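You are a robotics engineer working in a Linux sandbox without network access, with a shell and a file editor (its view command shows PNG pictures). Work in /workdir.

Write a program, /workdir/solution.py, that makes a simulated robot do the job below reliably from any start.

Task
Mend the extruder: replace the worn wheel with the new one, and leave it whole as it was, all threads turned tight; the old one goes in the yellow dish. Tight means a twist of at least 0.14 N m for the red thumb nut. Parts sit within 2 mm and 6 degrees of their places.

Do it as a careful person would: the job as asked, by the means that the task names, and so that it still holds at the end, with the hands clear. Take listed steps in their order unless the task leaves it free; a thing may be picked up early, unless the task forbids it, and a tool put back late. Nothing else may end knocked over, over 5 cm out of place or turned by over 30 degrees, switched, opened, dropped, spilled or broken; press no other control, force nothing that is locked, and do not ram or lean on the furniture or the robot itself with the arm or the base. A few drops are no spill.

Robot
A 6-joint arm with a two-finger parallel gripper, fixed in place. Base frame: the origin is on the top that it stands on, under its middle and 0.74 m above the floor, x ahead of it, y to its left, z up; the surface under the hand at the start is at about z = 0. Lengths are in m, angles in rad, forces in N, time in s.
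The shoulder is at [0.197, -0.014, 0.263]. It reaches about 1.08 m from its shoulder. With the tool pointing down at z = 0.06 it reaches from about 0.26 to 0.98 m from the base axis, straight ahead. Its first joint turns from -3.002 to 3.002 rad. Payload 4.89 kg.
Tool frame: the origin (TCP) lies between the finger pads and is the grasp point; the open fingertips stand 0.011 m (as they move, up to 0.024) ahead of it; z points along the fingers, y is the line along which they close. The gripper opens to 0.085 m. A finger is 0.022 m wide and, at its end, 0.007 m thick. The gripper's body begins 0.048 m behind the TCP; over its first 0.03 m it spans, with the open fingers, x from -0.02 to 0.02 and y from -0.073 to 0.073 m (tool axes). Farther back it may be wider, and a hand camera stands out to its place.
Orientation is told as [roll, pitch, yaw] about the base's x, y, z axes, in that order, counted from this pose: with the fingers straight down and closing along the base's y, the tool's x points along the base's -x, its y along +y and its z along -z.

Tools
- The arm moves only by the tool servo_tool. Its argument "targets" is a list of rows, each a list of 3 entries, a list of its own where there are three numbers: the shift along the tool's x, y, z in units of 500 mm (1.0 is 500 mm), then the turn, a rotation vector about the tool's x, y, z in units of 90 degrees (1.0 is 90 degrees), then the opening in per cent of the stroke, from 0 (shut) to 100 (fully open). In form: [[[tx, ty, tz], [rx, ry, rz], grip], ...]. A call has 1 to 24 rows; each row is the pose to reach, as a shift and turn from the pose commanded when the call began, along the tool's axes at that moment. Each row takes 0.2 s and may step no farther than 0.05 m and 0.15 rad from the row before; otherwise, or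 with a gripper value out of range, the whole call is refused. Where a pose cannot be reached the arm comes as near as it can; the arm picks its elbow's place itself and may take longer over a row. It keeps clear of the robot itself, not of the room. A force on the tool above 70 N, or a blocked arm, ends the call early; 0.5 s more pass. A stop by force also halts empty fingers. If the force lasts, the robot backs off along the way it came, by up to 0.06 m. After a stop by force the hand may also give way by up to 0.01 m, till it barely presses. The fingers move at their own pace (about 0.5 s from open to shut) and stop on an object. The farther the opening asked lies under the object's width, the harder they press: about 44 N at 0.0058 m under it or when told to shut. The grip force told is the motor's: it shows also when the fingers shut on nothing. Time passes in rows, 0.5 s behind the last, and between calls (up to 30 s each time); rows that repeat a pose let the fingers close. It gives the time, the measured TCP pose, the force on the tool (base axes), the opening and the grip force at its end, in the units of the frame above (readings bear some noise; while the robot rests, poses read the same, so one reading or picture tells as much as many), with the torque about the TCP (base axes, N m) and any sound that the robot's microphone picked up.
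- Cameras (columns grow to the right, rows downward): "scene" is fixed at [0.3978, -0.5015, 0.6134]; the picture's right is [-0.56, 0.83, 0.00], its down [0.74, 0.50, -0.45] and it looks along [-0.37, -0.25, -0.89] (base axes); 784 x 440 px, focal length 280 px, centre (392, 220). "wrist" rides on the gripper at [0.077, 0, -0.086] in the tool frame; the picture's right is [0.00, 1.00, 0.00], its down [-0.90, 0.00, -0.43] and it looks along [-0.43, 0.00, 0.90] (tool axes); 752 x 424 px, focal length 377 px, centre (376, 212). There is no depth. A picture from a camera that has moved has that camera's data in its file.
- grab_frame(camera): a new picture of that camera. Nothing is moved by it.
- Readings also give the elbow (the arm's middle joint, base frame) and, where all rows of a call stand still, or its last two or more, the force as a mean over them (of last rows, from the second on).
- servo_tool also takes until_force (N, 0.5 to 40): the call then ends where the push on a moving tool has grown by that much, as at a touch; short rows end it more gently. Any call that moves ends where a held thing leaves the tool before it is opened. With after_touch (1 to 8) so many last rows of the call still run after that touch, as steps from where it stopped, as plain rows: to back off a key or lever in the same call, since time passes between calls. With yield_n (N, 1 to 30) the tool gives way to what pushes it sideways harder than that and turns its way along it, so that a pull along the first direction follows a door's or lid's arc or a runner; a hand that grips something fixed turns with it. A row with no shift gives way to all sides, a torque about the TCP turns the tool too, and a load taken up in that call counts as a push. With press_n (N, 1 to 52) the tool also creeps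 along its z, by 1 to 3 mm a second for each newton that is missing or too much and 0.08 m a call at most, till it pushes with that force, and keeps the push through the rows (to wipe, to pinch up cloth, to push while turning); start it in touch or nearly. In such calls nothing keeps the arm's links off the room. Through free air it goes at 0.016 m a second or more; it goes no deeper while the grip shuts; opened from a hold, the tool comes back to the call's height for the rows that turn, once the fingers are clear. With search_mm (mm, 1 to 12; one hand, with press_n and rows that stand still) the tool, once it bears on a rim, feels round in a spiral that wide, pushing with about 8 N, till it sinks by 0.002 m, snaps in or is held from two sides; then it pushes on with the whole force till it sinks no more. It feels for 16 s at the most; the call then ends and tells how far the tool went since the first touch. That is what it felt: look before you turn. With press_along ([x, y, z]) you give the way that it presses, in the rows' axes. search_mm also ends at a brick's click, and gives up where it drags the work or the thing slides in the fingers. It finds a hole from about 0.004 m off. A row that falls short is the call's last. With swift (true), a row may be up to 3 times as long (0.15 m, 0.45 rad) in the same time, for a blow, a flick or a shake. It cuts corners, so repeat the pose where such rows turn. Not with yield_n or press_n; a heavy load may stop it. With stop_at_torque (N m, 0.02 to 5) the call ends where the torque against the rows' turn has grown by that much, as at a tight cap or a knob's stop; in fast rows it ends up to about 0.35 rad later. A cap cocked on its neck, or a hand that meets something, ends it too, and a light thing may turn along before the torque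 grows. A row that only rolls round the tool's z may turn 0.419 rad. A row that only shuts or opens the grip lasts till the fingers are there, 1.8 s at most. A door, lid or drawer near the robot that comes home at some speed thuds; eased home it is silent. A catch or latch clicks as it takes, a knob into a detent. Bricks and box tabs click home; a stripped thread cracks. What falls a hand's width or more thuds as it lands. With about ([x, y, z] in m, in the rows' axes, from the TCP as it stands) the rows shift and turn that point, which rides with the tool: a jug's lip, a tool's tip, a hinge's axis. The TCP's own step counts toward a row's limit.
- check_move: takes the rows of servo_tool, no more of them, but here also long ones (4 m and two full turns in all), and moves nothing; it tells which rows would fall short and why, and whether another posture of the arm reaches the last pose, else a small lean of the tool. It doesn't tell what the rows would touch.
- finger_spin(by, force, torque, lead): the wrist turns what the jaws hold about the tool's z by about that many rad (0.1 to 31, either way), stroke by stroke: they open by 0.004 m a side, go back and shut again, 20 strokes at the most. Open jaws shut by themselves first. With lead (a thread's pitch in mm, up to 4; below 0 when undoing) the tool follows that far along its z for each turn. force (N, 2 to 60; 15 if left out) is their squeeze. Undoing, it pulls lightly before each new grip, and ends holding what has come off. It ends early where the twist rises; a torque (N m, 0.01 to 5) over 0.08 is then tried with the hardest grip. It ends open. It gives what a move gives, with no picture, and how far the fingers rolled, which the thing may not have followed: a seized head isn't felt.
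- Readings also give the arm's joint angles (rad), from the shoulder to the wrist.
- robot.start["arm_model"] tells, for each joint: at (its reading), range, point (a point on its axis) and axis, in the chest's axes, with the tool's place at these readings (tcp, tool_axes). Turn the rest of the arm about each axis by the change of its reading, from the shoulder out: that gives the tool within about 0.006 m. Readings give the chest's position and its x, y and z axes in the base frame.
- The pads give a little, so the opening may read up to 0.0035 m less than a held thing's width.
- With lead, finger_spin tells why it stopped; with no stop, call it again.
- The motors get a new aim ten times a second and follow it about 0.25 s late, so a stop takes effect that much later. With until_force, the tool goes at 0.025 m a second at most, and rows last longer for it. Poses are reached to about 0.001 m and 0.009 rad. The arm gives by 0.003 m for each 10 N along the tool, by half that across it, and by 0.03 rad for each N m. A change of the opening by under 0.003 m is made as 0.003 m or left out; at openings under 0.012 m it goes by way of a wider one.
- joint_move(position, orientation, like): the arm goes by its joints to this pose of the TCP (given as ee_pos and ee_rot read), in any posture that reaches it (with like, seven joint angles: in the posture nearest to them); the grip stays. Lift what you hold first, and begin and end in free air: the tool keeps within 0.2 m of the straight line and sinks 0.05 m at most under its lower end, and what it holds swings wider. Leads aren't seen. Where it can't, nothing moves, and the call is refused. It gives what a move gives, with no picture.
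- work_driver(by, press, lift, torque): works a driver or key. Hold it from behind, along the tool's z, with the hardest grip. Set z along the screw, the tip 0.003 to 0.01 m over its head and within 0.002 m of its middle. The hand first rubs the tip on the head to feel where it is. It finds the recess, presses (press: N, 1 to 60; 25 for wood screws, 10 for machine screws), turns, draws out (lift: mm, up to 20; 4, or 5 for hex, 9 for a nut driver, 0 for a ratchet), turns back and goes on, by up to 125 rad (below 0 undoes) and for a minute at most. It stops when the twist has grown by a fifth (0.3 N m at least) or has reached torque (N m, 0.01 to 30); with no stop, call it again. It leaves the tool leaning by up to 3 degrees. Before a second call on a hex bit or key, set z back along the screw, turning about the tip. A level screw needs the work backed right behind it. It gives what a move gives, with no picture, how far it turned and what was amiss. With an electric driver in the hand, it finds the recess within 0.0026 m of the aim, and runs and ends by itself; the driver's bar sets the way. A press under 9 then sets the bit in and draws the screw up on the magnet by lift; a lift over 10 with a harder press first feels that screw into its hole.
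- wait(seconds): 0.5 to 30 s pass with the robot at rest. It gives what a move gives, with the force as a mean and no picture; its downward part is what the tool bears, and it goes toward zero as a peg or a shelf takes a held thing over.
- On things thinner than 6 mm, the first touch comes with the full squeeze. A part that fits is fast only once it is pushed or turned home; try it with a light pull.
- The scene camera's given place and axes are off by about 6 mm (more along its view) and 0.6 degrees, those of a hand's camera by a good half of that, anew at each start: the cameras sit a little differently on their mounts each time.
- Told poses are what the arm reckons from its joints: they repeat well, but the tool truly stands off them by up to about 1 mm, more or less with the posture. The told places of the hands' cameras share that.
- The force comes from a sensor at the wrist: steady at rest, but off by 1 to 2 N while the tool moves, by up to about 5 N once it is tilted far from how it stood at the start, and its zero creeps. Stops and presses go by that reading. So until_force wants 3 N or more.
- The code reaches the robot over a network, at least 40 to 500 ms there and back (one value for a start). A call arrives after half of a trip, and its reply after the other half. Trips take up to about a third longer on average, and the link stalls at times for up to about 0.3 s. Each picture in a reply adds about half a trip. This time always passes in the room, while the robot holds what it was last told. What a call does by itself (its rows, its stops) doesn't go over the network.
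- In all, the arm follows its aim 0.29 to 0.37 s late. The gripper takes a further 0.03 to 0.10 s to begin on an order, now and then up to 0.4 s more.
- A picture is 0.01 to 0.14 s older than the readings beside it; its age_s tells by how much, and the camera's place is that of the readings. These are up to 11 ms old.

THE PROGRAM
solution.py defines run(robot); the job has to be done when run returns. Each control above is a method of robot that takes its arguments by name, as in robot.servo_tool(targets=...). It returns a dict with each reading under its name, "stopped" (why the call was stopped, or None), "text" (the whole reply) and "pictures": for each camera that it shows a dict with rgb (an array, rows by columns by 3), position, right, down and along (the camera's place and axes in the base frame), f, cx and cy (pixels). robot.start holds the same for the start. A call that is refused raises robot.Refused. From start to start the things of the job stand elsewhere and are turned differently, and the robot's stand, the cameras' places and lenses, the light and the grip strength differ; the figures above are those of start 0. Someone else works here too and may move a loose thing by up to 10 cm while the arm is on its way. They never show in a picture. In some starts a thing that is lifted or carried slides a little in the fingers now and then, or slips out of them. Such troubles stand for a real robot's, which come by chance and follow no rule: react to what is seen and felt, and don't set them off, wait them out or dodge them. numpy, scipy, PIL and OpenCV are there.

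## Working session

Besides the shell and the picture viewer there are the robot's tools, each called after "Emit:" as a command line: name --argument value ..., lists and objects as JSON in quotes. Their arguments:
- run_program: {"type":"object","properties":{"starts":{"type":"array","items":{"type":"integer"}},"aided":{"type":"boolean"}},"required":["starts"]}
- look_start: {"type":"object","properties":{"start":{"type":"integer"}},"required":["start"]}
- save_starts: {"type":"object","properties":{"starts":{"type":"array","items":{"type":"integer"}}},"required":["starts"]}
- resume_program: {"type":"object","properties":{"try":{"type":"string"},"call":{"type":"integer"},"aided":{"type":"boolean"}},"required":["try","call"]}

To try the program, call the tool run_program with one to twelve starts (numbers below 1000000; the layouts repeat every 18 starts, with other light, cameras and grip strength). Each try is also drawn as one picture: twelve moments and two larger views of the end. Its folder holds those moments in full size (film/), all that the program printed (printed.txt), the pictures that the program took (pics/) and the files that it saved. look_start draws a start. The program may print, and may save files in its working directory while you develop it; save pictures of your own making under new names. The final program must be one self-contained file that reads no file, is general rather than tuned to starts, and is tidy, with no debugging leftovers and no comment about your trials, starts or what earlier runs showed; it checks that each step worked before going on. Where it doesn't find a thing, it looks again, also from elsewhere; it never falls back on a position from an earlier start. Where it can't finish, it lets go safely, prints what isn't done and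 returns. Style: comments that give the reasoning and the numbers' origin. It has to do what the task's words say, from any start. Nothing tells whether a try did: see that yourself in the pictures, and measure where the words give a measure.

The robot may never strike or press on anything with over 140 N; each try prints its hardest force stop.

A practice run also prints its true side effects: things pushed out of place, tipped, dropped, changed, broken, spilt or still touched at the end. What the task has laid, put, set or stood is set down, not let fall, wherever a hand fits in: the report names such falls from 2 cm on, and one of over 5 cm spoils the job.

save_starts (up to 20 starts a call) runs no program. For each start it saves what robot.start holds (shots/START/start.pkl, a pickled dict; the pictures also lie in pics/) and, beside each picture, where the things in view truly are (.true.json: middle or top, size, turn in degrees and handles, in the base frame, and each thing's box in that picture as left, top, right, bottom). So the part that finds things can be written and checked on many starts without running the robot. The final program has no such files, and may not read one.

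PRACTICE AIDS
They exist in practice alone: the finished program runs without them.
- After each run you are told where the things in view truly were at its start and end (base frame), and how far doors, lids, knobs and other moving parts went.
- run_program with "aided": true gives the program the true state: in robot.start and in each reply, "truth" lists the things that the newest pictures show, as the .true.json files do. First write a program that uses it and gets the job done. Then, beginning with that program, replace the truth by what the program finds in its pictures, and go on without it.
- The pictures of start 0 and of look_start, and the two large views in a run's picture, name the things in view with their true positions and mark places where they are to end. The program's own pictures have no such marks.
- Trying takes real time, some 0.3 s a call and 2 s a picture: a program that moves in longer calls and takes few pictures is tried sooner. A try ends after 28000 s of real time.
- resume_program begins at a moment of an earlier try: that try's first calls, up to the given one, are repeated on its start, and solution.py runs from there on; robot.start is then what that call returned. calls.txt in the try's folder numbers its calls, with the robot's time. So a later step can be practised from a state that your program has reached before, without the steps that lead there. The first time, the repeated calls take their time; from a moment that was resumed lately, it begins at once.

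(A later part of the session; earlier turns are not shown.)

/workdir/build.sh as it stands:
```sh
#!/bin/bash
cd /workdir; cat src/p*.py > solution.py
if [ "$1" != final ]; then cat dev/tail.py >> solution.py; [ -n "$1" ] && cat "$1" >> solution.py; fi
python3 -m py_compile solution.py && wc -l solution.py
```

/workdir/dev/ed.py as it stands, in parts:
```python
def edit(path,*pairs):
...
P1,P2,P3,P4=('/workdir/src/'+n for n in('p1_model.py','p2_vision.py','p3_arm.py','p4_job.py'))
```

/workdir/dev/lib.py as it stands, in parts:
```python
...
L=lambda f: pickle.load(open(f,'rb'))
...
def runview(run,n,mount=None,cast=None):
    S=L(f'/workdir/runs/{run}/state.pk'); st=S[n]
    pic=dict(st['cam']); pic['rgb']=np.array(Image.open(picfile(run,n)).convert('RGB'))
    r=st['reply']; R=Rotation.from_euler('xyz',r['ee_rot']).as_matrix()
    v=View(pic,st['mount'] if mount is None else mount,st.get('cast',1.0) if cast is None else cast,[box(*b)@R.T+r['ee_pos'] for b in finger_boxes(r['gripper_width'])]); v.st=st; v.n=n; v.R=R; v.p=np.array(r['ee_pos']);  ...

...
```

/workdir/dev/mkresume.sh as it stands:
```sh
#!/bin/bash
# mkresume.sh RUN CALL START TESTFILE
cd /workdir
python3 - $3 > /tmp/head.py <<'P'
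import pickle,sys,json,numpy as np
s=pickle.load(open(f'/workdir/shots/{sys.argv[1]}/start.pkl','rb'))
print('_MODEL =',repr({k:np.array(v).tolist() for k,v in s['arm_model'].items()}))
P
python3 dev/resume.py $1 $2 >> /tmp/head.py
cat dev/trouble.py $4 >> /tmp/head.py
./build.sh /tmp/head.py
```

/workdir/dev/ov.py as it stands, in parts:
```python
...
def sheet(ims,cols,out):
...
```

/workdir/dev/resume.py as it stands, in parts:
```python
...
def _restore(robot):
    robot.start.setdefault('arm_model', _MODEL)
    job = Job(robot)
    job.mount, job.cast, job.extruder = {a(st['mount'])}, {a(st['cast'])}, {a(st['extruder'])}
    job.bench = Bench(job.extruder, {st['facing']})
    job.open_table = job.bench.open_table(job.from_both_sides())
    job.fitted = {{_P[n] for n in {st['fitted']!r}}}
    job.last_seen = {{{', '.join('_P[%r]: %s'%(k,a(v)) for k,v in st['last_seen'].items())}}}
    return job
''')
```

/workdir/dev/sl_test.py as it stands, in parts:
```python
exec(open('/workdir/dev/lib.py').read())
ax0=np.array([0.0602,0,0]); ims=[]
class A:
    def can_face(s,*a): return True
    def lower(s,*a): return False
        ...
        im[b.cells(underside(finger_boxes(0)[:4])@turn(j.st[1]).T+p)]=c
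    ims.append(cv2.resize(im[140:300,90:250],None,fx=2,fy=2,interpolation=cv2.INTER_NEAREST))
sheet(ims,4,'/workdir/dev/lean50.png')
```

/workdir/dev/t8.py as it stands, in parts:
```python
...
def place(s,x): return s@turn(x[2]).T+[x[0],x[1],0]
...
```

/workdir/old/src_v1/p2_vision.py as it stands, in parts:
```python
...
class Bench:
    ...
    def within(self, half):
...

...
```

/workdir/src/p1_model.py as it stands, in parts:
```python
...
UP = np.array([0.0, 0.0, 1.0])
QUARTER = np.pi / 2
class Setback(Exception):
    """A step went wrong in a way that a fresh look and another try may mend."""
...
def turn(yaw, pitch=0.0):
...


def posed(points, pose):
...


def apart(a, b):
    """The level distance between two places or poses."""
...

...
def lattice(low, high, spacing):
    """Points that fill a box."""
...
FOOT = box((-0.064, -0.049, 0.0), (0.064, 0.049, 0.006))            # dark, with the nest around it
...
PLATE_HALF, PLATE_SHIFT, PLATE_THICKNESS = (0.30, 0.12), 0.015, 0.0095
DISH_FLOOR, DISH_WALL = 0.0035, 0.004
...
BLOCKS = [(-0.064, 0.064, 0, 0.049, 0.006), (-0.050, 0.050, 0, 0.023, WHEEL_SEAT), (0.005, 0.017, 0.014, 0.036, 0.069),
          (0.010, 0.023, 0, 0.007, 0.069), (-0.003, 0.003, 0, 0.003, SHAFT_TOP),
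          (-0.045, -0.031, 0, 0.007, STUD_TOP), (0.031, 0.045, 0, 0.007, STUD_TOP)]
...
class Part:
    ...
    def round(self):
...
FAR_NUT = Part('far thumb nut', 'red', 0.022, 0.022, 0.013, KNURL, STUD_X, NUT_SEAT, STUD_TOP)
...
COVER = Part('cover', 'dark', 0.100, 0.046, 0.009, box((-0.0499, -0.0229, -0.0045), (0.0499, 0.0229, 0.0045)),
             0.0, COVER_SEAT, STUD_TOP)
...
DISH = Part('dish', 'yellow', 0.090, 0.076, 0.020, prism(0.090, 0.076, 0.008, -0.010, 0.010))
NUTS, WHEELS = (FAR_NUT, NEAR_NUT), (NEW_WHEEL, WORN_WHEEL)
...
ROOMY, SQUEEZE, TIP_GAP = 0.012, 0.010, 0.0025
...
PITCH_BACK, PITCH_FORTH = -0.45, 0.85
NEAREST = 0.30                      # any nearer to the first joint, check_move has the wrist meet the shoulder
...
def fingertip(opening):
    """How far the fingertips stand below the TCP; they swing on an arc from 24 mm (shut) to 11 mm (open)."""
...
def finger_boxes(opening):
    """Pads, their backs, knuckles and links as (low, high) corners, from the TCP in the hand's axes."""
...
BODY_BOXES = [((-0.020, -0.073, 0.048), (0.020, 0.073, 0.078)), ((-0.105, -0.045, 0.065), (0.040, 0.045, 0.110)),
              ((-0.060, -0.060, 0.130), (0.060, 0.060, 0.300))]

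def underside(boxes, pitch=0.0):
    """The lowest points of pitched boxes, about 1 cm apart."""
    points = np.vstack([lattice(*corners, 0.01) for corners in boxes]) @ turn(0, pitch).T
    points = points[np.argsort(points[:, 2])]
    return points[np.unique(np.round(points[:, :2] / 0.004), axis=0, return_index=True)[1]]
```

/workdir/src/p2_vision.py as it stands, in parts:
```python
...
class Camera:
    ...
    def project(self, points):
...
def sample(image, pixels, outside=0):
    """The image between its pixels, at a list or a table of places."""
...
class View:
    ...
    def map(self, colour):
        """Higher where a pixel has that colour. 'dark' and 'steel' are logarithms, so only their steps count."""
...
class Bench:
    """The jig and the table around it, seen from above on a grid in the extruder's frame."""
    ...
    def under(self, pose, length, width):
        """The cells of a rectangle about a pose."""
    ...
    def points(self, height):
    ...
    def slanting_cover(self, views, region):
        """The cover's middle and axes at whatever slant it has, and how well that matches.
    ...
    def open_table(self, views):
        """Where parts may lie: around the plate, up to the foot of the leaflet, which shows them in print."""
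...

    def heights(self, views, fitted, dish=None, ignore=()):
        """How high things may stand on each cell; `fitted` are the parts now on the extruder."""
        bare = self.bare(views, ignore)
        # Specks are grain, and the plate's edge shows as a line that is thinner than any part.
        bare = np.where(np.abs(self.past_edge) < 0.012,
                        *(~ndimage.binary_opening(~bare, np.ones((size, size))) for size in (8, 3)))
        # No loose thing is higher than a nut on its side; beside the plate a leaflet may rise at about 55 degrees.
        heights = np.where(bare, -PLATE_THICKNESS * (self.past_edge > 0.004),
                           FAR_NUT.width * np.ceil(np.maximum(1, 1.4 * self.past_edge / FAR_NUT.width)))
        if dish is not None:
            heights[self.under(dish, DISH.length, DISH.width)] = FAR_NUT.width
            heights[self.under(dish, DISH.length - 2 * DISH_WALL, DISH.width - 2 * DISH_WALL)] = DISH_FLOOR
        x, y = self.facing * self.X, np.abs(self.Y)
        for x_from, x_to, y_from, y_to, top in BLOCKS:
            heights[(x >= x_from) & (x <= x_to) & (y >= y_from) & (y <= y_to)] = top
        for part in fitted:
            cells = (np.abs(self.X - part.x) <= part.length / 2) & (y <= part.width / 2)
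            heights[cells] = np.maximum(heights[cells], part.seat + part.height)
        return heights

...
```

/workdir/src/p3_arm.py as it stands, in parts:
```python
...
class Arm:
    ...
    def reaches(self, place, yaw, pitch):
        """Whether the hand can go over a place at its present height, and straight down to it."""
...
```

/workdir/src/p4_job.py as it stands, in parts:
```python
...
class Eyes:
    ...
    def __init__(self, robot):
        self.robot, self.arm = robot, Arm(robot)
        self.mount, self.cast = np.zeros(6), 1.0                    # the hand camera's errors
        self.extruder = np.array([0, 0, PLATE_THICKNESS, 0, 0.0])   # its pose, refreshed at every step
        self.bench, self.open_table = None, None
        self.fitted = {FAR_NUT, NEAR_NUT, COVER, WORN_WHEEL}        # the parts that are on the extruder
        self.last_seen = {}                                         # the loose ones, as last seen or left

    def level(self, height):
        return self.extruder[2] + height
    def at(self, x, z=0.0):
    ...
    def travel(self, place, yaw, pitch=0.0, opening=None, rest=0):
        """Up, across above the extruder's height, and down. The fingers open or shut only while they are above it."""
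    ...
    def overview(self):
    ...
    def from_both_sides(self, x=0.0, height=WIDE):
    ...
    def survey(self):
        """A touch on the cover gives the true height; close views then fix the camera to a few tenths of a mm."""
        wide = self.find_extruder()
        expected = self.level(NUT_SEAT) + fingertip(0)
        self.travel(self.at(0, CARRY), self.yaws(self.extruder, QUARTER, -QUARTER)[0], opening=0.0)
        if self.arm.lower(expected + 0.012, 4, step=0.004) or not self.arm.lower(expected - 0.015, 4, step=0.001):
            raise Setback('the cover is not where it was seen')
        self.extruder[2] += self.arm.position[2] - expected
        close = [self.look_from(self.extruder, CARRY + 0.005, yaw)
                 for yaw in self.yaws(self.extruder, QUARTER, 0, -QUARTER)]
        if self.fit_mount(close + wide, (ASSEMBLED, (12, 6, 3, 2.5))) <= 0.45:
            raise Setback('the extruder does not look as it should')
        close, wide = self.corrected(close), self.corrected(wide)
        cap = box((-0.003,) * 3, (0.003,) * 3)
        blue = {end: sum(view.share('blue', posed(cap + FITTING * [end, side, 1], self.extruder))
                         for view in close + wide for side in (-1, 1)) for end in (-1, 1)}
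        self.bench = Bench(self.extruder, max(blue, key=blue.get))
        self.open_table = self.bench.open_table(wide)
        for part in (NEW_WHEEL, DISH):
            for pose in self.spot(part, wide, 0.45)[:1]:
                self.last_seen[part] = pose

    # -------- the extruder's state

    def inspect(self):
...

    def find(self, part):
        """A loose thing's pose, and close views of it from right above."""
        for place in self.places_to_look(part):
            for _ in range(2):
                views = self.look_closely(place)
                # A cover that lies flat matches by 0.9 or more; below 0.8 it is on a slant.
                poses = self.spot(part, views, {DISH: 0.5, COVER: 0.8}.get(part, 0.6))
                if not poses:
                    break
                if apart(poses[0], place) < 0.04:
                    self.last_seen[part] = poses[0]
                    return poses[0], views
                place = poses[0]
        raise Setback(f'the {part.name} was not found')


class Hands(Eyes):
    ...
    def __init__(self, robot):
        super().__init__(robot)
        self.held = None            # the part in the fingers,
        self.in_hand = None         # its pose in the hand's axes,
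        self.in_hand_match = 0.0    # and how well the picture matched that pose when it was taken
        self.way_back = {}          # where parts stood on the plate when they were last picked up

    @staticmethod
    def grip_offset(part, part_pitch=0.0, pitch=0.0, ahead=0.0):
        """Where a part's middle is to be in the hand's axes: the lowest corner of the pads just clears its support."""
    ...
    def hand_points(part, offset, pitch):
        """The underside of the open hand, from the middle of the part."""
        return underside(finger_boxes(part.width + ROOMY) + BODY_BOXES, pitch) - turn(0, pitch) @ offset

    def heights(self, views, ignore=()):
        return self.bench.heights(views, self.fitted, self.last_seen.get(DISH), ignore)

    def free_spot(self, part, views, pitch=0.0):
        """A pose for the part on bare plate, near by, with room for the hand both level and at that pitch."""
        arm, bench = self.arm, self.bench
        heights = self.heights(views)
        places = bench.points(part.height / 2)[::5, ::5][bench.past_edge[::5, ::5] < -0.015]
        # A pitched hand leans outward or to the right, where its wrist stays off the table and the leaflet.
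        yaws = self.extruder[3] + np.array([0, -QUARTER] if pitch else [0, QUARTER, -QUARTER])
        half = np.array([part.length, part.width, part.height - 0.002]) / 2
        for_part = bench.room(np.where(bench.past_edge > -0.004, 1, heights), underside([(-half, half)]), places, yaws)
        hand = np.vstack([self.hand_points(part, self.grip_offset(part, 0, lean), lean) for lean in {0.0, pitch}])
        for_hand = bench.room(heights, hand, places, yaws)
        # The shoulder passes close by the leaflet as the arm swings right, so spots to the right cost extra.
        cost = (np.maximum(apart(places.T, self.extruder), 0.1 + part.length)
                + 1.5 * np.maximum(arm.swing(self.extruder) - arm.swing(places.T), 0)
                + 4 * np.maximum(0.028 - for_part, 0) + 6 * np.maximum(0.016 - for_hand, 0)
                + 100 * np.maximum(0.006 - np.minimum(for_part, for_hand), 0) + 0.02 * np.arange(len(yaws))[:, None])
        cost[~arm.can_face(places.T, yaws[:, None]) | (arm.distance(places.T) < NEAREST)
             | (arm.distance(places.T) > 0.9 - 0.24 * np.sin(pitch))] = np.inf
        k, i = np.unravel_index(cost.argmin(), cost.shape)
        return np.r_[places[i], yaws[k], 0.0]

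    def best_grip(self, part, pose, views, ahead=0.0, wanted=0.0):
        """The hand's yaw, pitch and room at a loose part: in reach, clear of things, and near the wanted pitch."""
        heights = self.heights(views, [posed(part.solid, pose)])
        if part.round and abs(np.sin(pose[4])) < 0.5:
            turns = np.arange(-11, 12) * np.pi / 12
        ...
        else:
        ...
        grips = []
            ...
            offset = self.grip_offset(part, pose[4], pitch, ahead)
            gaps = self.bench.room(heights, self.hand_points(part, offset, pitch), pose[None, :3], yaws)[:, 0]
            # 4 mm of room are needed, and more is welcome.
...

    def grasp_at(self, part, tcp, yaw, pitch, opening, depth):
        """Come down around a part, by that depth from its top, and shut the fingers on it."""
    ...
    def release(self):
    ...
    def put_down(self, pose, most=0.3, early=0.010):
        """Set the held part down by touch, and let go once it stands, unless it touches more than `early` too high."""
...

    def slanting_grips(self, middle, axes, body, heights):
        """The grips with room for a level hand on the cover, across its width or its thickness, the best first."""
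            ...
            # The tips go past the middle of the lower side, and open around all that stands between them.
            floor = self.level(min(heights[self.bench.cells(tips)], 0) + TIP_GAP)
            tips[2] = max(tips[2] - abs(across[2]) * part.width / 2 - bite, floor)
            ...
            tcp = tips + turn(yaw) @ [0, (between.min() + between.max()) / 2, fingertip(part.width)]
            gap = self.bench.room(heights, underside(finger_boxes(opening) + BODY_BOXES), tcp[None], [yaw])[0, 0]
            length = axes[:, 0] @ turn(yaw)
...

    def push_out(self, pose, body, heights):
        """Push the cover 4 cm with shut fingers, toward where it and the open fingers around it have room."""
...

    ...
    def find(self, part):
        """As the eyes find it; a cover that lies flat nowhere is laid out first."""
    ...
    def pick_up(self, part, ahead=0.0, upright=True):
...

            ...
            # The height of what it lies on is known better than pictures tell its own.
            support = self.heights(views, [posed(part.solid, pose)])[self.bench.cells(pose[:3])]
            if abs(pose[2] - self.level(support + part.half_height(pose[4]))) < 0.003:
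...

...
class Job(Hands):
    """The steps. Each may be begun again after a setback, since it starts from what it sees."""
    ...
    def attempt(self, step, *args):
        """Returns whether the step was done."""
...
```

View /workdir/dev/s57.png

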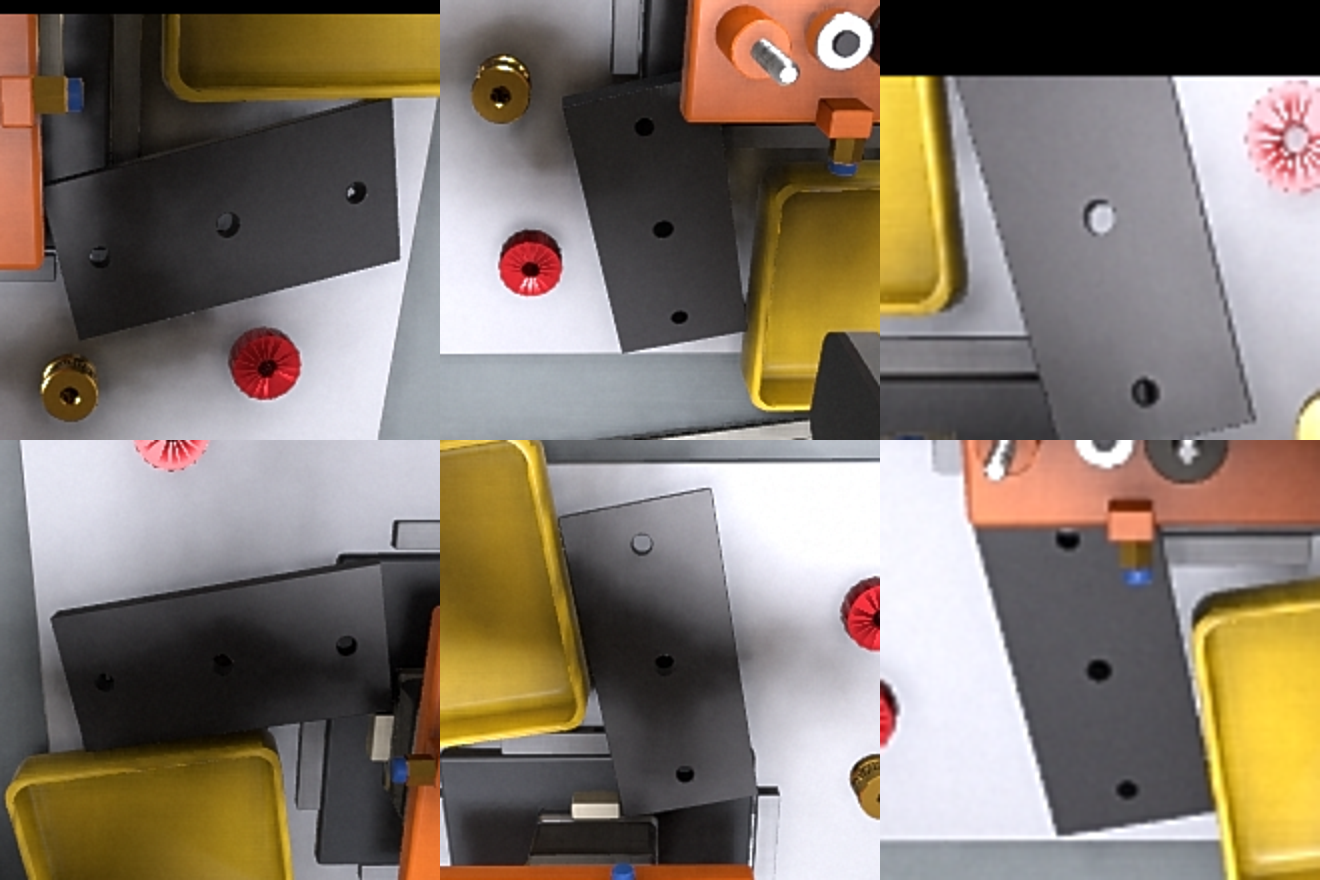

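```bash
cd /workdir && cat > /tmp/flat.py <<'E'
exec(open('/workdir/dev/lib.py').read())
ims=[]
for run,ns in (('036_start57',(19,)),('036_start54',None),('036_start59',None)):
    S=L(f'/workdir/runs/{run}/state.pk'); k=sorted(S)
    first=[n for n in k if S[n]['facing']][0]
    st=S[first]; print(run,k[:14],first,st['facing'],st['extruder'])
    for n in [first, k[k.index(first)-5]]:
        v=runview(run,n,st['mount'],st['cast']); ex=st['extruder']
        X,Y=np.meshgrid(np.arange(-0.1,0.1,0.0005),np.arange(-0.1,0.1,0.0005),indexing='xy')
        P=posed(np.dstack([X*st['facing'],Y*st['facing'],np.full(X.shape,0.006)]),ex)
        im=(np.clip(sample(v.rgb,v.camera.project(P)),0,1)**0.6*255).astype(np.uint8)
        for t in range(0,400,40): im[t,:6]=im[:6,t]=(255,0,0); im[t,-6:]=im[-6:,t]=(255,0,0)
        ims.append(im)
sheet(ims,3,'/workdir/dev/rails.png')
E
python3 /tmp/flat.py
```

```text
036_start57 [3, 6, 8, 11, 15, 17, 19, 25, 27, 29, 32, 34, 36, 48] 32 1 [0.45282607 0.09889783 0.0095     0.78834563 0.        ]
036_start54 [3, 5, 7, 10, 13, 15, 17, 23, 25, 27, 30, 32, 34, 46] 30 1 [ 0.24951157 -0.49033192  0.0093     -1.57668089  0.        ]
036_start59 [3, 5, 7, 10, 13, 15, 17, 23, 25, 27, 30, 32, 34, 46] 30 1 [ 0.38901675 -0.29984639  0.0092     -0.00515166  0.        ]
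```

View /workdir/dev/rails.png

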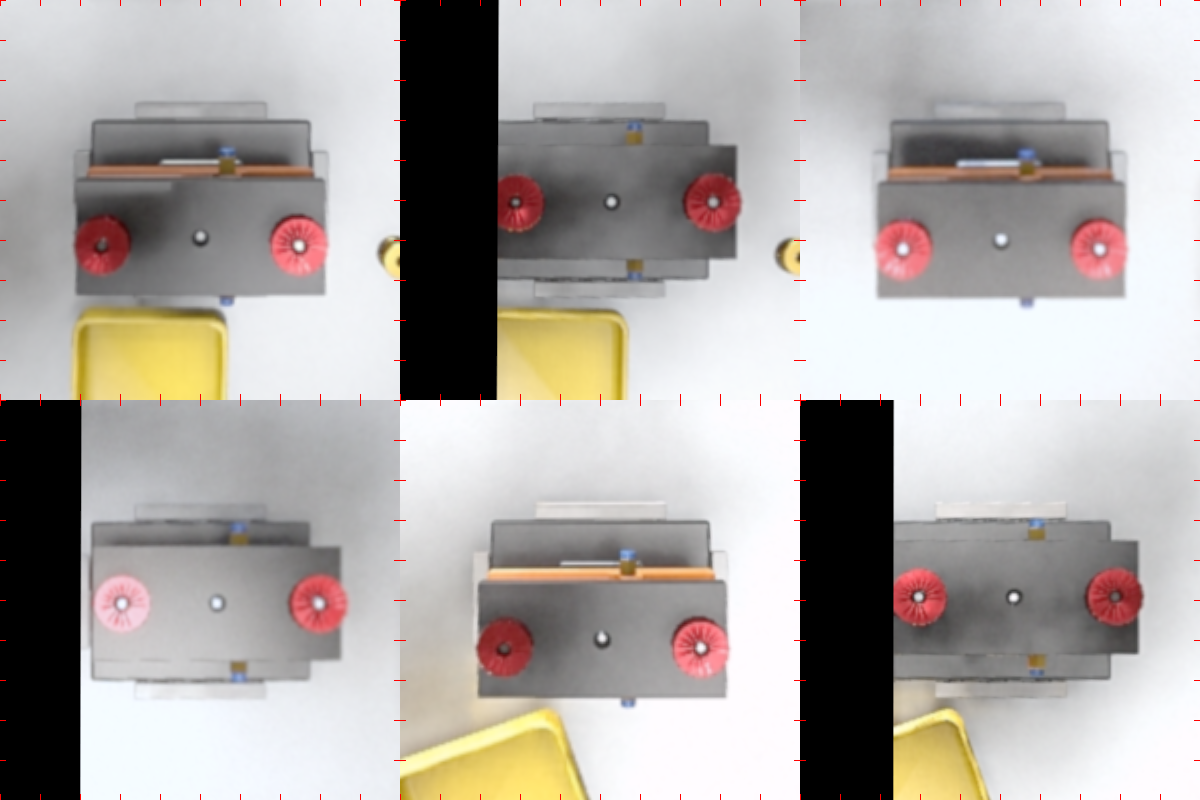

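```bash
cd /workdir && grep -n -A14 "> lay_out_cover" runs/036_start55/log.txt | grep "look\|lay_out" | awk '{printf "%s ", $2} /lay_out/{print ""}' | head -14; echo; sed -i 's/im\[140:300,90:250\],None,fx=2,fy=2/im[150:330,100:260],None,fx=2,fy=2/' dev/sl_test.py
```

```text
> 
#165 #168 #171 #174 > 
#266 #269 #272 #275 > 
#364 #367 #370 #373 > 
#474 #477 #480 #483 > 
#580 #583 #586 #589 > 
#668 #671 #674 #677 > 
#692 #695 #698 #701 > 
#716 #719 #722 #725 > 
#739 #742 #745 #748 > 
#762 #765 #768 #771 
```

```bash
cd /workdir && time python3 dev/sl_test.py "(('036_start57',(145,148,151,154)),('036_start55',(165,168,171,174)),('036_start55',(266,269,272,275)),('036_start55',(364,367,370,373)),('036_start55',(580,583,586,589)),('036_start55',(668,671,674,677)),('036_start55',(716,719,722,725)),('036_start55',(739,742,745,748)))" 2>&1 | tail -20
```

```text
(145, 148, 151, 154) 1 [0.4328 0.1833 0.0187] [0.09 0.06 0.99] 0.8
(165, 168, 171, 174) 1 [0.5249 0.2162 0.0276] [0.19 0.22 0.96] 0.86
(266, 269, 272, 275) 1 [0.502  0.2366 0.016 ] [0.06 0.01 1.  ] 0.8
(364, 367, 370, 373) 1 [0.4861 0.2569 0.0231] [0.19 0.07 0.98] 0.73
(580, 583, 586, 589) 1 [0.4994 0.252  0.0138] [0.03 0.14 0.99] 0.9
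(668, 671, 674, 677) 1 [0.5239 0.2289 0.0128] [0.03 0.06 1.  ] 0.92
(716, 719, 722, 725) 1 [0.5234 0.2305 0.0133] [0.02 0.06 1.  ] 0.96
(739, 742, 745, 748) 1 [0.5474 0.2076 0.0133] [0.01 0.02 1.  ] 0.93
real	1m20.121s
user	1m19.057s
sys	0m2.201s
```

View /workdir/dev/lean50.png

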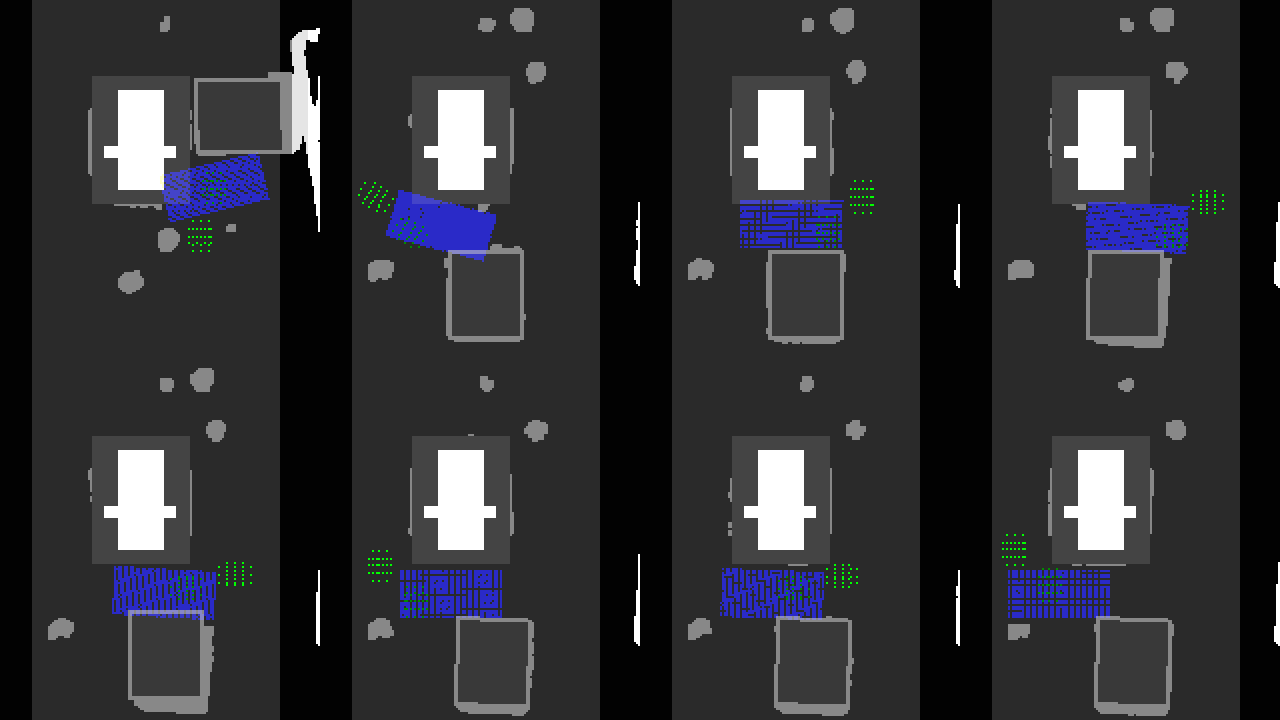

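```bash
cd /workdir && cp -r src old/src_v4 && python3 - <<'E'
exec(open('/workdir/dev/ed.py').read())
s=open(P2).read()
i=s.index("    def heights(self, views, fitted, dish=None, ignore=()):")
s=s[:i]+'''    def heights(self, bare, fitted, dish=None):
        """How high things may stand on each cell; `fitted` are the parts now on the extruder."""
        bare = bare | self.under(self.pose, *2 * FOOT[-1, :2])
        # Specks are grain, and the plate's edge shows as a line that is thinner than any part.
        bare = np.where(np.abs(self.past_edge) < 0.012,
                        *(~ndimage.binary_opening(~bare, np.ones((size, size))) for size in (8, 3)))
        # No loose thing is higher than a nut on its side; beside the plate a leaflet may rise at about 55 degrees.
        heights = np.where(bare, -PLATE_THICKNESS * (self.past_edge > 0.004),
                           FAR_NUT.width * np.ceil(np.maximum(1, 1.4 * self.past_edge / FAR_NUT.width)))
        if dish is not None:
            heights[self.under(dish, DISH.length, DISH.width)] = FAR_NUT.width
            heights[self.under(dish, DISH.length - 2 * DISH_WALL, DISH.width - 2 * DISH_WALL)] = DISH_FLOOR
        x, y = self.facing * self.X, np.abs(self.Y)
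        for x_from, x_to, y_from, y_to, top in BLOCKS:
            heights[(x >= x_from) & (x <= x_to) & (y >= y_from) & (y <= y_to)] = top
        for part in fitted:
            cells = (np.abs(self.X - part.x) <= part.length / 2) & (y <= part.width / 2)
            heights[cells] = np.maximum(heights[cells], part.seat + part.height)
        return heights


class Relief:
    """Heights over the bench, and the room that they leave."""

    def __init__(self, bench, heights):
        self.bench, self.heights, self.tops = bench, heights, np.unique(heights)[1:]
        distance = ndimage.distance_transform_edt
        self.distances = np.array([(distance(heights < top) - distance(heights >= top)) * bench.CELL
                                   for top in self.tops] + [np.ones(heights.shape)])

    def top(self, place):
        return self.heights[self.bench.cells(place)]

    def gaps(self, points):
        """How far each point stays from what stands as high as it; below zero, how deep it is in."""
        bands = np.searchsorted(self.tops, points[..., 2] - self.bench.pose[2] - 0.0005)
        return self.distances[(bands, *self.bench.cells(points))]

    def room(self, points, places, yaws):
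        """The least gap of these points, for each yaw and place that they are put at."""
        return np.array([self.gaps(places[:, None] + points @ turn(yaw).T).min(axis=1) for yaw in yaws])
'''
open(P2,'w').write(s)

edit(P4, '''    def heights(self, views, ignore=()):
        return self.bench.heights(views, self.fitted, self.last_seen.get(DISH), ignore)
''','''    def relief(self, views, ignore=()):
        bare = self.bench.bare(views, ignore)
        return Relief(self.bench, self.bench.heights(bare, self.fitted, self.last_seen.get(DISH)))
''','''        heights = self.heights(views)
        places = bench.points''','''        relief = self.relief(views)
        places = bench.points''',
'''        for_part = bench.room(np.where(bench.past_edge > -0.004, 1, heights), underside([(-half, half)]), places, yaws)
''','''        fenced = Relief(bench, np.where(bench.past_edge > -0.004, 1, relief.heights))
        for_part = fenced.room(underside([(-half, half)]), places, yaws)
''','''        for_hand = bench.room(heights, hand, places, yaws)
        # The shoulder''','''        for_hand = relief.room(hand, places, yaws)
        # The shoulder''',
'''        heights = self.heights(views, [posed(part.solid, pose)])
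        if part.round and abs''','''        relief = self.relief(views, [posed(part.solid, pose)])
        if part.round and abs''',
'''self.bench.room(heights, self.hand_points(part, offset, pitch), pose[None, :3], yaws)[:, 0]''','''relief.room(self.hand_points(part, offset, pitch), pose[None, :3], yaws)[:, 0]''',
'''def slanting_grips(self, middle, axes, body, heights):''','''def slanting_grips(self, middle, axes, body, relief):''',
'''min(heights[self.bench.cells(tips)], 0)''','''min(relief.top(tips), 0)''',
'''self.bench.room(heights, underside(finger_boxes(opening) + BODY_BOXES), tcp[None], [yaw])[0, 0]''','''relief.room(underside(finger_boxes(opening) + BODY_BOXES), tcp[None], [yaw])[0, 0]''',
'''self.heights(views, [posed(part.solid, pose)])[self.bench.cells(pose[:3])]''','''self.relief(views, [posed(part.solid, pose)]).top(pose[:3])''')

s=open(P4).read()
i=s.index("    def push_out(self, pose, body, heights):"); j=s.index("    def find(self, part):\n        \"\"\"As the eyes")
s=s[:i]+'''    def openness(self, pose, relief):
        """The room that the open hand would have at the cover, if that lay flat at a pose."""
        middle = np.r_[pose[:2], self.level(COVER.height / 2)]
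        holds = middle + np.outer(np.linspace(-0.03, 0.03, 7), turn(pose[3])[:, 0])
        gaps = relief.room(self.hand_points(COVER, self.grip_offset(COVER), 0.0), holds, pose[3] + np.array([0, np.pi]))
        # One hold with 8 mm is enough, and more of them are safer. Its middle has to stay on the plate and in reach.
        astray = max(self.bench.past_edge[self.bench.cells(middle)] + 0.02, NEAREST - self.arm.distance(middle), 0)
        return np.minimum(gaps, 0.008).max() + 0.3 * np.minimum(gaps, 0.008).mean() - astray

    def cover_pushes(self, pose, body, relief):
        """Pushes square to the cover's sides, as (gain, fingertips' start, way). One off its middle also turns it."""
        middle = pose[:3]
        for axes in map(turn, pose[3] + np.arange(4) * QUARTER):
            x, y, z = ((body - middle) @ axes).T
            for aside in np.array([0, -0.7, 0.7]) * y.max():
                # The fingers reach 14 mm from their middle; they come down 4 mm before the face in their lane.
                ahead = x + (np.abs(y - aside) > 0.014)
                face = ahead < ahead.min() + 0.002
                tips = middle + axes @ [ahead.min() - 0.018, aside, z[face].mean() - 0.002]
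                tips[2] = max(tips[2], self.level(TIP_GAP))
                # Friction acts about 30 mm from the cover's middle, which splits the way into a shift and a turn.
                shift, spin = np.array([0.03 ** 2, -aside]) / (0.03 ** 2 + aside ** 2)
                lengths = np.arange(0, 0.045 if aside else 0.105, 0.01)
                moves = [np.r_[middle + length * shift * axes[:, 0], length * spin, 0] for length in lengths]
                inside = np.array([np.mean(relief.gaps(posed(body - middle, move) + 0.002 * UP) < 0) for move in moves])
                for length, move, shoved in list(zip(lengths, moves, np.maximum.accumulate(inside) - inside[0]))[1:]:
                    gain = self.openness(move + [0, 0, 0, pose[3], 0], relief) - 0.25 * shoved
                    yield gain, tips, (length + 0.007) * axes[:, 0]

    def dish_pushes(self, pose, body, views):
        """The same for pushes on the dish's walls from within. They keep it well inside the 5 cm that it may move."""
        bench, dish = self.bench, self.last_seen[DISH]
        bare = bench.bare(views, [body, posed(DISH.solid, dish)])
        others = bench.heights(bare, self.fitted) > 0
        for side, size in enumerate((DISH.length, DISH.width) * 2):
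            way = turn(dish[3] + side * QUARTER)[:, 0]
            moved = dish + np.r_[0.025 * way, 0, 0]
            if apart(moved, self.dish_place) < 0.035:
                shoved = others[bench.under(moved, DISH.length, DISH.width)].mean()
                gain = self.openness(pose, Relief(bench, bench.heights(bare, self.fitted, moved))) - 0.25 * shoved
                tips = np.r_[dish[:2], self.level(DISH.height / 2)] + (size / 2 - DISH_WALL - 0.016) * way
                yield gain - 0.002, tips, 0.030 * way

    def make_room(self, pose, body, views, relief):
        """Push the cover or the dish with shut fingers, so that the open ones will fit around the cover."""
        hand, pushes = underside(finger_boxes(0) + BODY_BOXES), list(self.cover_pushes(pose, body, relief))
        rooms = [relief] * len(pushes)
        if DISH in self.last_seen:
            pushes += self.dish_pushes(pose, body, views)
        plans = []
        for gain, tips, way in pushes:
            start = tips + fingertip(0) * UP
            yaws = [yaw for yaw in np.arctan2(way[1], way[0]) + np.arange(4) * QUARTER if self.arm.can_face(start, yaw)]
            gaps = relief.room(hand, start + np.outer(np.linspace(0, 1, 6), way), yaws).min(axis=1)
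            # A push that was tried from the same place has not helped.
            repeats = sum(apart(start, earlier) < 0.008 for earlier in self.pushed_from)
            merit = gain + 5 * min(gaps.max(), 0.002) - 0.03 * np.linalg.norm(way) - 0.01 * repeats
            plans.append((merit, start, way, yaws[gaps.argmax()]))
        _, start, way, yaw = max(plans, key=lambda plan: plan[0])
        self.pushed_from.append(start)
        self.travel(np.r_[start[:2], max(body[:, 2].max() + fingertip(0), start[2] + 0.01) + 0.012], yaw, opening=0.0)
        if not self.arm.lower(start[2], 4):
            self.arm.move(start + way, step=0.001, until_force=5)
        self.release()

    def lay_out_cover(self):
        """Bring the cover from where it leans, stands or is hemmed in after a fall to lie flat in the open."""
        # The robot's own body is dark too, and overhangs the near end of the plate.
        region = (self.bench.past_edge < 0) & (self.arm.distance(self.bench.points(0.0).T).T > NEAREST)
        for _ in range(4):
            views = self.from_both_sides(-0.06) + self.from_both_sides(0.1)
            middle, axes, match = self.bench.slanting_cover(views, region)
            # Half of its outline may lie under the deck or on the dark foot.
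            if match < 0.5:
                raise Setback('the cover was not found')
            for dish in self.spot(DISH, views, 0.45)[:1]:
                self.last_seen[DISH] = dish
            pose = self.last_seen[COVER] = np.r_[middle, np.arctan2(axes[1, 0], axes[0, 0]), 0.0]
            body = lattice(COVER.solid[0], COVER.solid[-1], 0.003) @ axes.T + middle
            relief = self.relief(views, [body])
            for part, tcp, yaw, opening, depth, lean in self.slanting_grips(middle, axes, body, relief):
                if self.arm.reaches(tcp, yaw, 0.0):
                    spot = self.free_spot(COVER, views, np.clip(-lean, 0, PITCH_FORTH))
                    try:
                        self.grasp_at(part, tcp, yaw, 0.0, opening, depth)
                    except Setback:
                        self.release()
                        break
                    self.held, self.in_hand_match, self.last_seen[COVER] = part, 0.0, spot
                    self.in_hand = np.r_[((middle - self.arm.position) @ self.arm.attitude) * [1, 0, 1], 0, lean]
                    spot = spot + [0, 0, (part.height - COVER.height) / 2, 0, 0]
                    return self.put_down(spot, PITCH_FORTH, early=np.inf)
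            self.make_room(pose, body, views, relief)

'''+s[j:]
open(P4,'w').write(s)
edit(P4,'''        self.way_back = {}          # where parts stood on the plate when they were last picked up
''','''        self.way_back = {}          # where parts stood on the plate when they were last picked up
        self.pushed_from = []       # where pushes to free the cover have begun
''','''        self.last_seen = {}                                         # the loose ones, as last seen or left
''','''        self.last_seen = {}                                         # the loose ones, as last seen or left
        self.dish_place = None                                      # where the dish stood at first
''','''                self.last_seen[part] = pose

    # -------- the extruder's state''','''                self.last_seen[part] = pose
        self.dish_place = self.last_seen.get(DISH)

    # -------- the extruder's state''')
E
cat dev/ed.py
```

```text
def edit(path,*pairs):
    s=open(path).read()
    for a,b in zip(pairs[::2],pairs[1::2]):
        assert s.count(a)==1,(s.count(a),a); s=s.replace(a,b)
    open(path,'w').write(s)
P1,P2,P3,P4=('/workdir/src/'+n for n in('p1_model.py','p2_vision.py','p3_arm.py','p4_job.py'))
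```

```bash
cd /workdir && python3 - <<'E'
exec(open('/workdir/dev/ed.py').read())
edit(P2,"heights[self.under(dish, DISH.length, DISH.width)] = FAR_NUT.width","heights[self.under(dish, DISH.length, DISH.width)] = DISH.height")
edit(P4,'''        """Pushes square to the cover's sides, as (gain, fingertips' start, way). One off its middle also turns it."""''',
'''        """Pushes square to the cover's sides, as (gain, the fingertips' start, their way, the relief after it)."""''',
'''                # Friction acts about 30 mm from the cover's middle, which splits the way into a shift and a turn.''',
'''                # Friction acts about 30 mm from the cover's middle, so a push that passes it by also turns it.''',
"yield gain, tips, (length + 0.007) * axes[:, 0]","yield gain, tips, (length + 0.007) * axes[:, 0], relief",
'''                gain = self.openness(pose, Relief(bench, bench.heights(bare, self.fitted, moved))) - 0.25 * shoved
                tips = np.r_[dish[:2], self.level(DISH.height / 2)] + (size / 2 - DISH_WALL - 0.016) * way
                yield gain - 0.002, tips, 0.030 * way
''','''                after = Relief(bench, bench.heights(bare, self.fitted, moved))
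                # Only the thin tips dip in, between the wall and the worn wheel's place.
                tips = np.r_[dish[:2], self.level(DISH.height - 0.005)] + (size / 2 - DISH_WALL - 0.013) * way
                yield self.openness(pose, after) - 0.25 * shoved - 0.002, tips, 0.030 * way, after
''','''        rooms = [relief] * len(pushes)
        if DISH in self.last_seen:
''','''        if self.dish_place is not None:
''','''        for gain, tips, way in pushes:''','''        for gain, tips, way, after in pushes:''',
'''            gaps = relief.room(hand, start + np.outer(np.linspace(0, 1, 6), way), yaws).min(axis=1)
''','''            lane = start + np.outer(np.linspace(0, 0.8, 6), way)
            gaps = np.minimum(relief.room(hand, lane[:1], yaws), after.room(hand, lane, yaws)).min(axis=1)
''')
E
cat > dev/sl_test.py <<'E'
exec(open('/workdir/dev/lib.py').read())
import os
ax0=np.array([0.0602,0,0]); ims=[]
class A:
    def can_face(s,*a): return True
    def lower(s,*a): return False
    def move(s,p,**k): s.end=p
    def distance(s,p): return apart(p,ax0)
cases=eval(sys.argv[1]); CF='/workdir/dev/slc.pk'; C=L(CF) if os.path.exists(CF) else {}
for run,ns in cases:
    vs=[runview(run,n) for n in ns]; st=vs[0].st; ex=st['extruder']
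    b=Bench(ex,st['facing']); region=(b.past_edge<0)&(apart(b.points(0.).T,ax0).T>0.3)
    j=Job.__new__(Job); j.extruder=ex; j.bench=b; j.fitted={p for p in WHEELS if p.name in st['fitted']}; j.last_seen={DISH:st['last_seen']['dish']}; j.arm=A(); j.open_table=b.open_table(vs); j.pushed_from=[]
    for d in j.spot(DISH,vs,0.45)[:1]: j.last_seen[DISH]=d
    j.dish_place=j.last_seen[DISH]
    if (run,ns) not in C: C[run,ns]=b.slanting_cover(vs,region); pickle.dump(C,open(CF,'wb'))
    mid,ax,m=C[run,ns]
    body = lattice(COVER.solid[0], COVER.solid[-1], 0.003) @ ax.T + mid
    r=j.relief(vs,[body]); h=r.heights; im=np.dstack([np.clip((h+0.01)/0.06,0,1)*255]*3).astype(np.uint8)
    im[b.cells(body)+(2,)]=200
    gs=j.slanting_grips(mid,ax,body,r)
    for g in gs[:1]:
        pts=underside(finger_boxes(g[3])[:4])@turn(g[2]).T+g[1]; im[b.cells(pts)]=(255,0,0)
    j.travel=lambda p,yaw,**k: setattr(j,'st',(p,yaw)); j.release=lambda:0
    t=time.time(); j.make_room(np.r_[mid,np.arctan2(ax[1,0],ax[0,0]),0],body,vs,r)
    print(run,ns[0],np.round(mid,4),np.round(np.abs(ax[2]),2),round(m,2),'grips',len(gs),'push',np.round(j.arm.end-j.pushed_from[-1],3),'%.1fs'%(time.time()-t))
    for p,c in ((j.st[0],(0,255,0)),(j.arm.end,(255,255,0))):
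        im[b.cells(underside(finger_boxes(0)[:4])@turn(j.st[1]).T+p)]=c
    ims.append(cv2.resize(im[160:330,95:255],None,fx=2,fy=2,interpolation=cv2.INTER_NEAREST))
sheet(ims,4,'/workdir/dev/lean50.png')
E
cat > dev/cases.txt <<'E'
(('036_start57',(145,148,151,154)),('036_start57',(244,247,250,253)),('036_start55',(165,168,171,174)),('036_start55',(266,269,272,275)),('036_start55',(364,367,370,373)),('036_start55',(580,583,586,589)),('036_start55',(668,671,674,677)),('036_start55',(739,742,745,748)))
E
grep -A14 "> lay_out_cover" runs/036_start57/log.txt | grep "look\|lay_out" | awk '{printf "%s ", $1}' | cut -c1-100; echo; time python3 dev/sl_test.py "$(cat dev/cases.txt)" 2>&1 | tail -20
```

```text
> #145 #148 #151 #154 > #244 #247 #250 #253 <! > #299 #302 #305 #308 <! > #353 #356 #359 #362 <! > #

036_start57 145 [0.4328 0.1833 0.0187] [0.09 0.06 0.99] 0.8 grips 0 push [-0.021 -0.022  0.   ] 1.5s
036_start57 244 [0.4152 0.1681 0.0185] [0.12 0.01 0.99] 0.62 grips 2 push [-0.018 -0.024  0.   ] 1.4s
036_start55 165 [0.5249 0.2162 0.0276] [0.19 0.22 0.96] 0.86 grips 0 push [ 0.034 -0.057  0.   ] 1.3s
036_start55 266 [0.502  0.2366 0.016 ] [0.06 0.01 1.  ] 0.8 grips 0 push [ 0.068 -0.069  0.   ] 1.4s
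036_start55 364 [0.4861 0.2569 0.0231] [0.19 0.07 0.98] 0.73 grips 0 push [-0.046  0.049  0.   ] 1.4s
036_start55 580 [0.4994 0.252  0.0138] [0.03 0.14 0.99] 0.9 grips 0 push [-0.052  0.057  0.   ] 1.4s
036_start55 668 [0.5239 0.2289 0.0128] [0.03 0.06 1.  ] 0.92 grips 0 push [-0.077  0.075  0.   ] 1.4s
036_start55 739 [0.5474 0.2076 0.0133] [0.01 0.02 1.  ] 0.93 grips 0 push [ 0.033 -0.033  0.   ] 1.6s
real	1m2.110s
user	1m1.103s
sys	0m2.331s
```

View /workdir/dev/lean50.png

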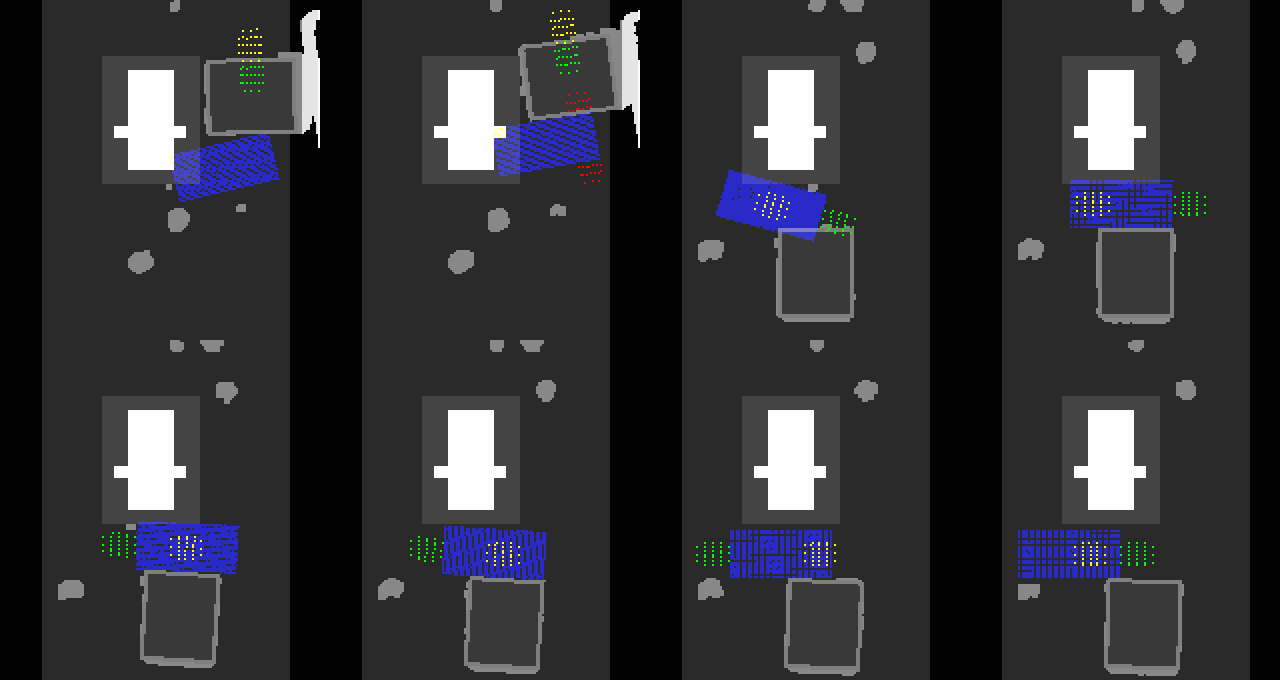

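```bash
cd /workdir && python3 - <<'E'
exec(open('/workdir/dev/ed.py').read())
edit(P1,'''def underside(boxes, pitch=0.0):''','''def hand_around(width):
    """The hand open around something, and its pads nearly shut on it: nothing else may stand in their way."""
    return finger_boxes(width + ROOMY) + finger_boxes(width + 0.004)[:2] + BODY_BOXES


def underside(boxes, pitch=0.0):''')
edit(P4,"underside(finger_boxes(part.width + ROOMY) + BODY_BOXES, pitch)","underside(hand_around(part.width), pitch)",
"relief.room(underside(finger_boxes(opening) + BODY_BOXES), tcp[None], [yaw])[0, 0]","relief.room(underside(hand_around(np.ptp(between))), tcp[None], [yaw])[0, 0]")
edit('/workdir/dev/tail.py','push_out','make_room')
edit('/workdir/dev/resume.py','    return job','    job.dish_place = job.last_seen.get(DISH)\n    return job')
E
python3 dev/sl_test.py "$(cat dev/cases.txt)" 2>&1 | tail -8 | cut -c1-120; grep -n "^90\|^91\|^ *9[01] " runs/036_start57/calls.txt | cut -c1-150; sed -n 88,93p runs/036_start57/calls.txt | cut -c1-120
cat > dev/f9.py <<'E'
@_test
def run(job):
    job.fitted.discard(COVER); job.last_seen[COVER] = np.r_[_AT, job.level(0), job.extruder[3], 0]
    print(job.attempt(job.take_off, COVER))
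    print(job.attempt(_repark, job, COVER))
    job.overview()
E
```

```text
036_start57 145 [0.4328 0.1833 0.0187] [0.09 0.06 0.99] 0.8 grips 0 push [-0.021 -0.022  0.   ] 1.6s
036_start57 244 [0.4152 0.1681 0.0185] [0.12 0.01 0.99] 0.62 grips 0 push [-0.018 -0.024  0.   ] 1.5s
036_start55 165 [0.5249 0.2162 0.0276] [0.19 0.22 0.96] 0.86 grips 0 push [ 0.034 -0.057  0.   ] 1.6s
036_start55 266 [0.502  0.2366 0.016 ] [0.06 0.01 1.  ] 0.8 grips 0 push [ 0.068 -0.069  0.   ] 1.6s
036_start55 364 [0.4861 0.2569 0.0231] [0.19 0.07 0.98] 0.73 grips 0 push [-0.046  0.049  0.   ] 1.5s
036_start55 580 [0.4994 0.252  0.0138] [0.03 0.14 0.99] 0.9 grips 0 push [-0.052  0.057  0.   ] 1.7s
036_start55 668 [0.5239 0.2289 0.0128] [0.03 0.06 1.  ] 0.92 grips 0 push [-0.077  0.075  0.   ] 1.7s
036_start55 739 [0.5474 0.2076 0.0133] [0.01 0.02 1.  ] 0.93 grips 0 push [ 0.033 -0.033  0.   ] 1.6s
90:90 513.6 s servo_tool
91:91 517.3 s servo_tool
88 510.6 s grab_frame
89 512.2 s servo_tool
90 513.6 s servo_tool
91 517.3 s servo_tool
92 517.4 s grab_frame
93 519.6 s servo_tool
```

Emit:
save_starts --starts '[55,57]'

```text
shots/55: start.pkl, pics/000_scene.true.json, pics/000_wrist.true.json
shots/57: start.pkl, pics/000_scene.true.json, pics/000_wrist.true.json
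```

```bash
cd /workdir && cat > dev/f9.py <<'E'
@_test
def run(job):
    print(job.attempt(job.take_off, COVER))
    print(job.attempt(_repark, job, COVER))
    job.overview()
E
dev/mkresume.sh 036_start57 92 57 dev/f9.py
```

```text
1599 solution.py
```

Emit:
resume_program --try "036_start57" --call 91 --aided true

```text
start 57: the program ran to its end; ended at 1623 s after 464 calls; force stops 0; side effects: none; picture: runs/038_start57/film.png
truly, at the start (base frame, m): new wheel middle [0.502, 0.188, 0.017], turned 73.0 degrees; extruder cover middle [0.453, 0.099, 0.087], turned 45.0 degrees; red thumb nut middle [0.426, 0.072, 0.098], turned 45.0 degrees; red thumb nut middle [0.479, 0.126, 0.098], turned 45.0 degrees; feed scrap top [0.365, 0.151, 0.013], turned -44.0 degrees; extruder middle [0.453, 0.099, 0.056], turned 45.0 degrees; repair jig plate middle [0.442, 0.11, 0.01], turned 45.0 degrees; yellow dish middle [0.365, 0.151, 0.02], turned -44.0 degrees
truly, at the end (base frame, m): new wheel middle [0.501, 0.196, 0.017], turned 59.0 degrees; extruder cover middle [0.55, 0.284, 0.014], turned -135.0 degrees; red thumb nut middle [0.558, 0.191, 0.016], turned 134.0 degrees; red thumb nut middle [0.463, 0.236, 0.016], turned 34.0 degrees; worn wheel middle [0.452, 0.099, 0.073], turned 45.0 degrees; feed scrap top [0.355, 0.159, 0.013], turned -47.0 degrees; extruder middle [0.452, 0.099, 0.056], turned 45.0 degrees; repair jig plate middle [0.442, 0.11, 0.01], turned 45.0 degrees; yellow dish middle [0.355, 0.159, 0.02], turned -47.0 degrees; extruder leaflet middle [0.313, 0.364, 0.133], turned 54.0 degrees
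Setback: the cover was not found.
Setback: the cover was not found.
True
True
```

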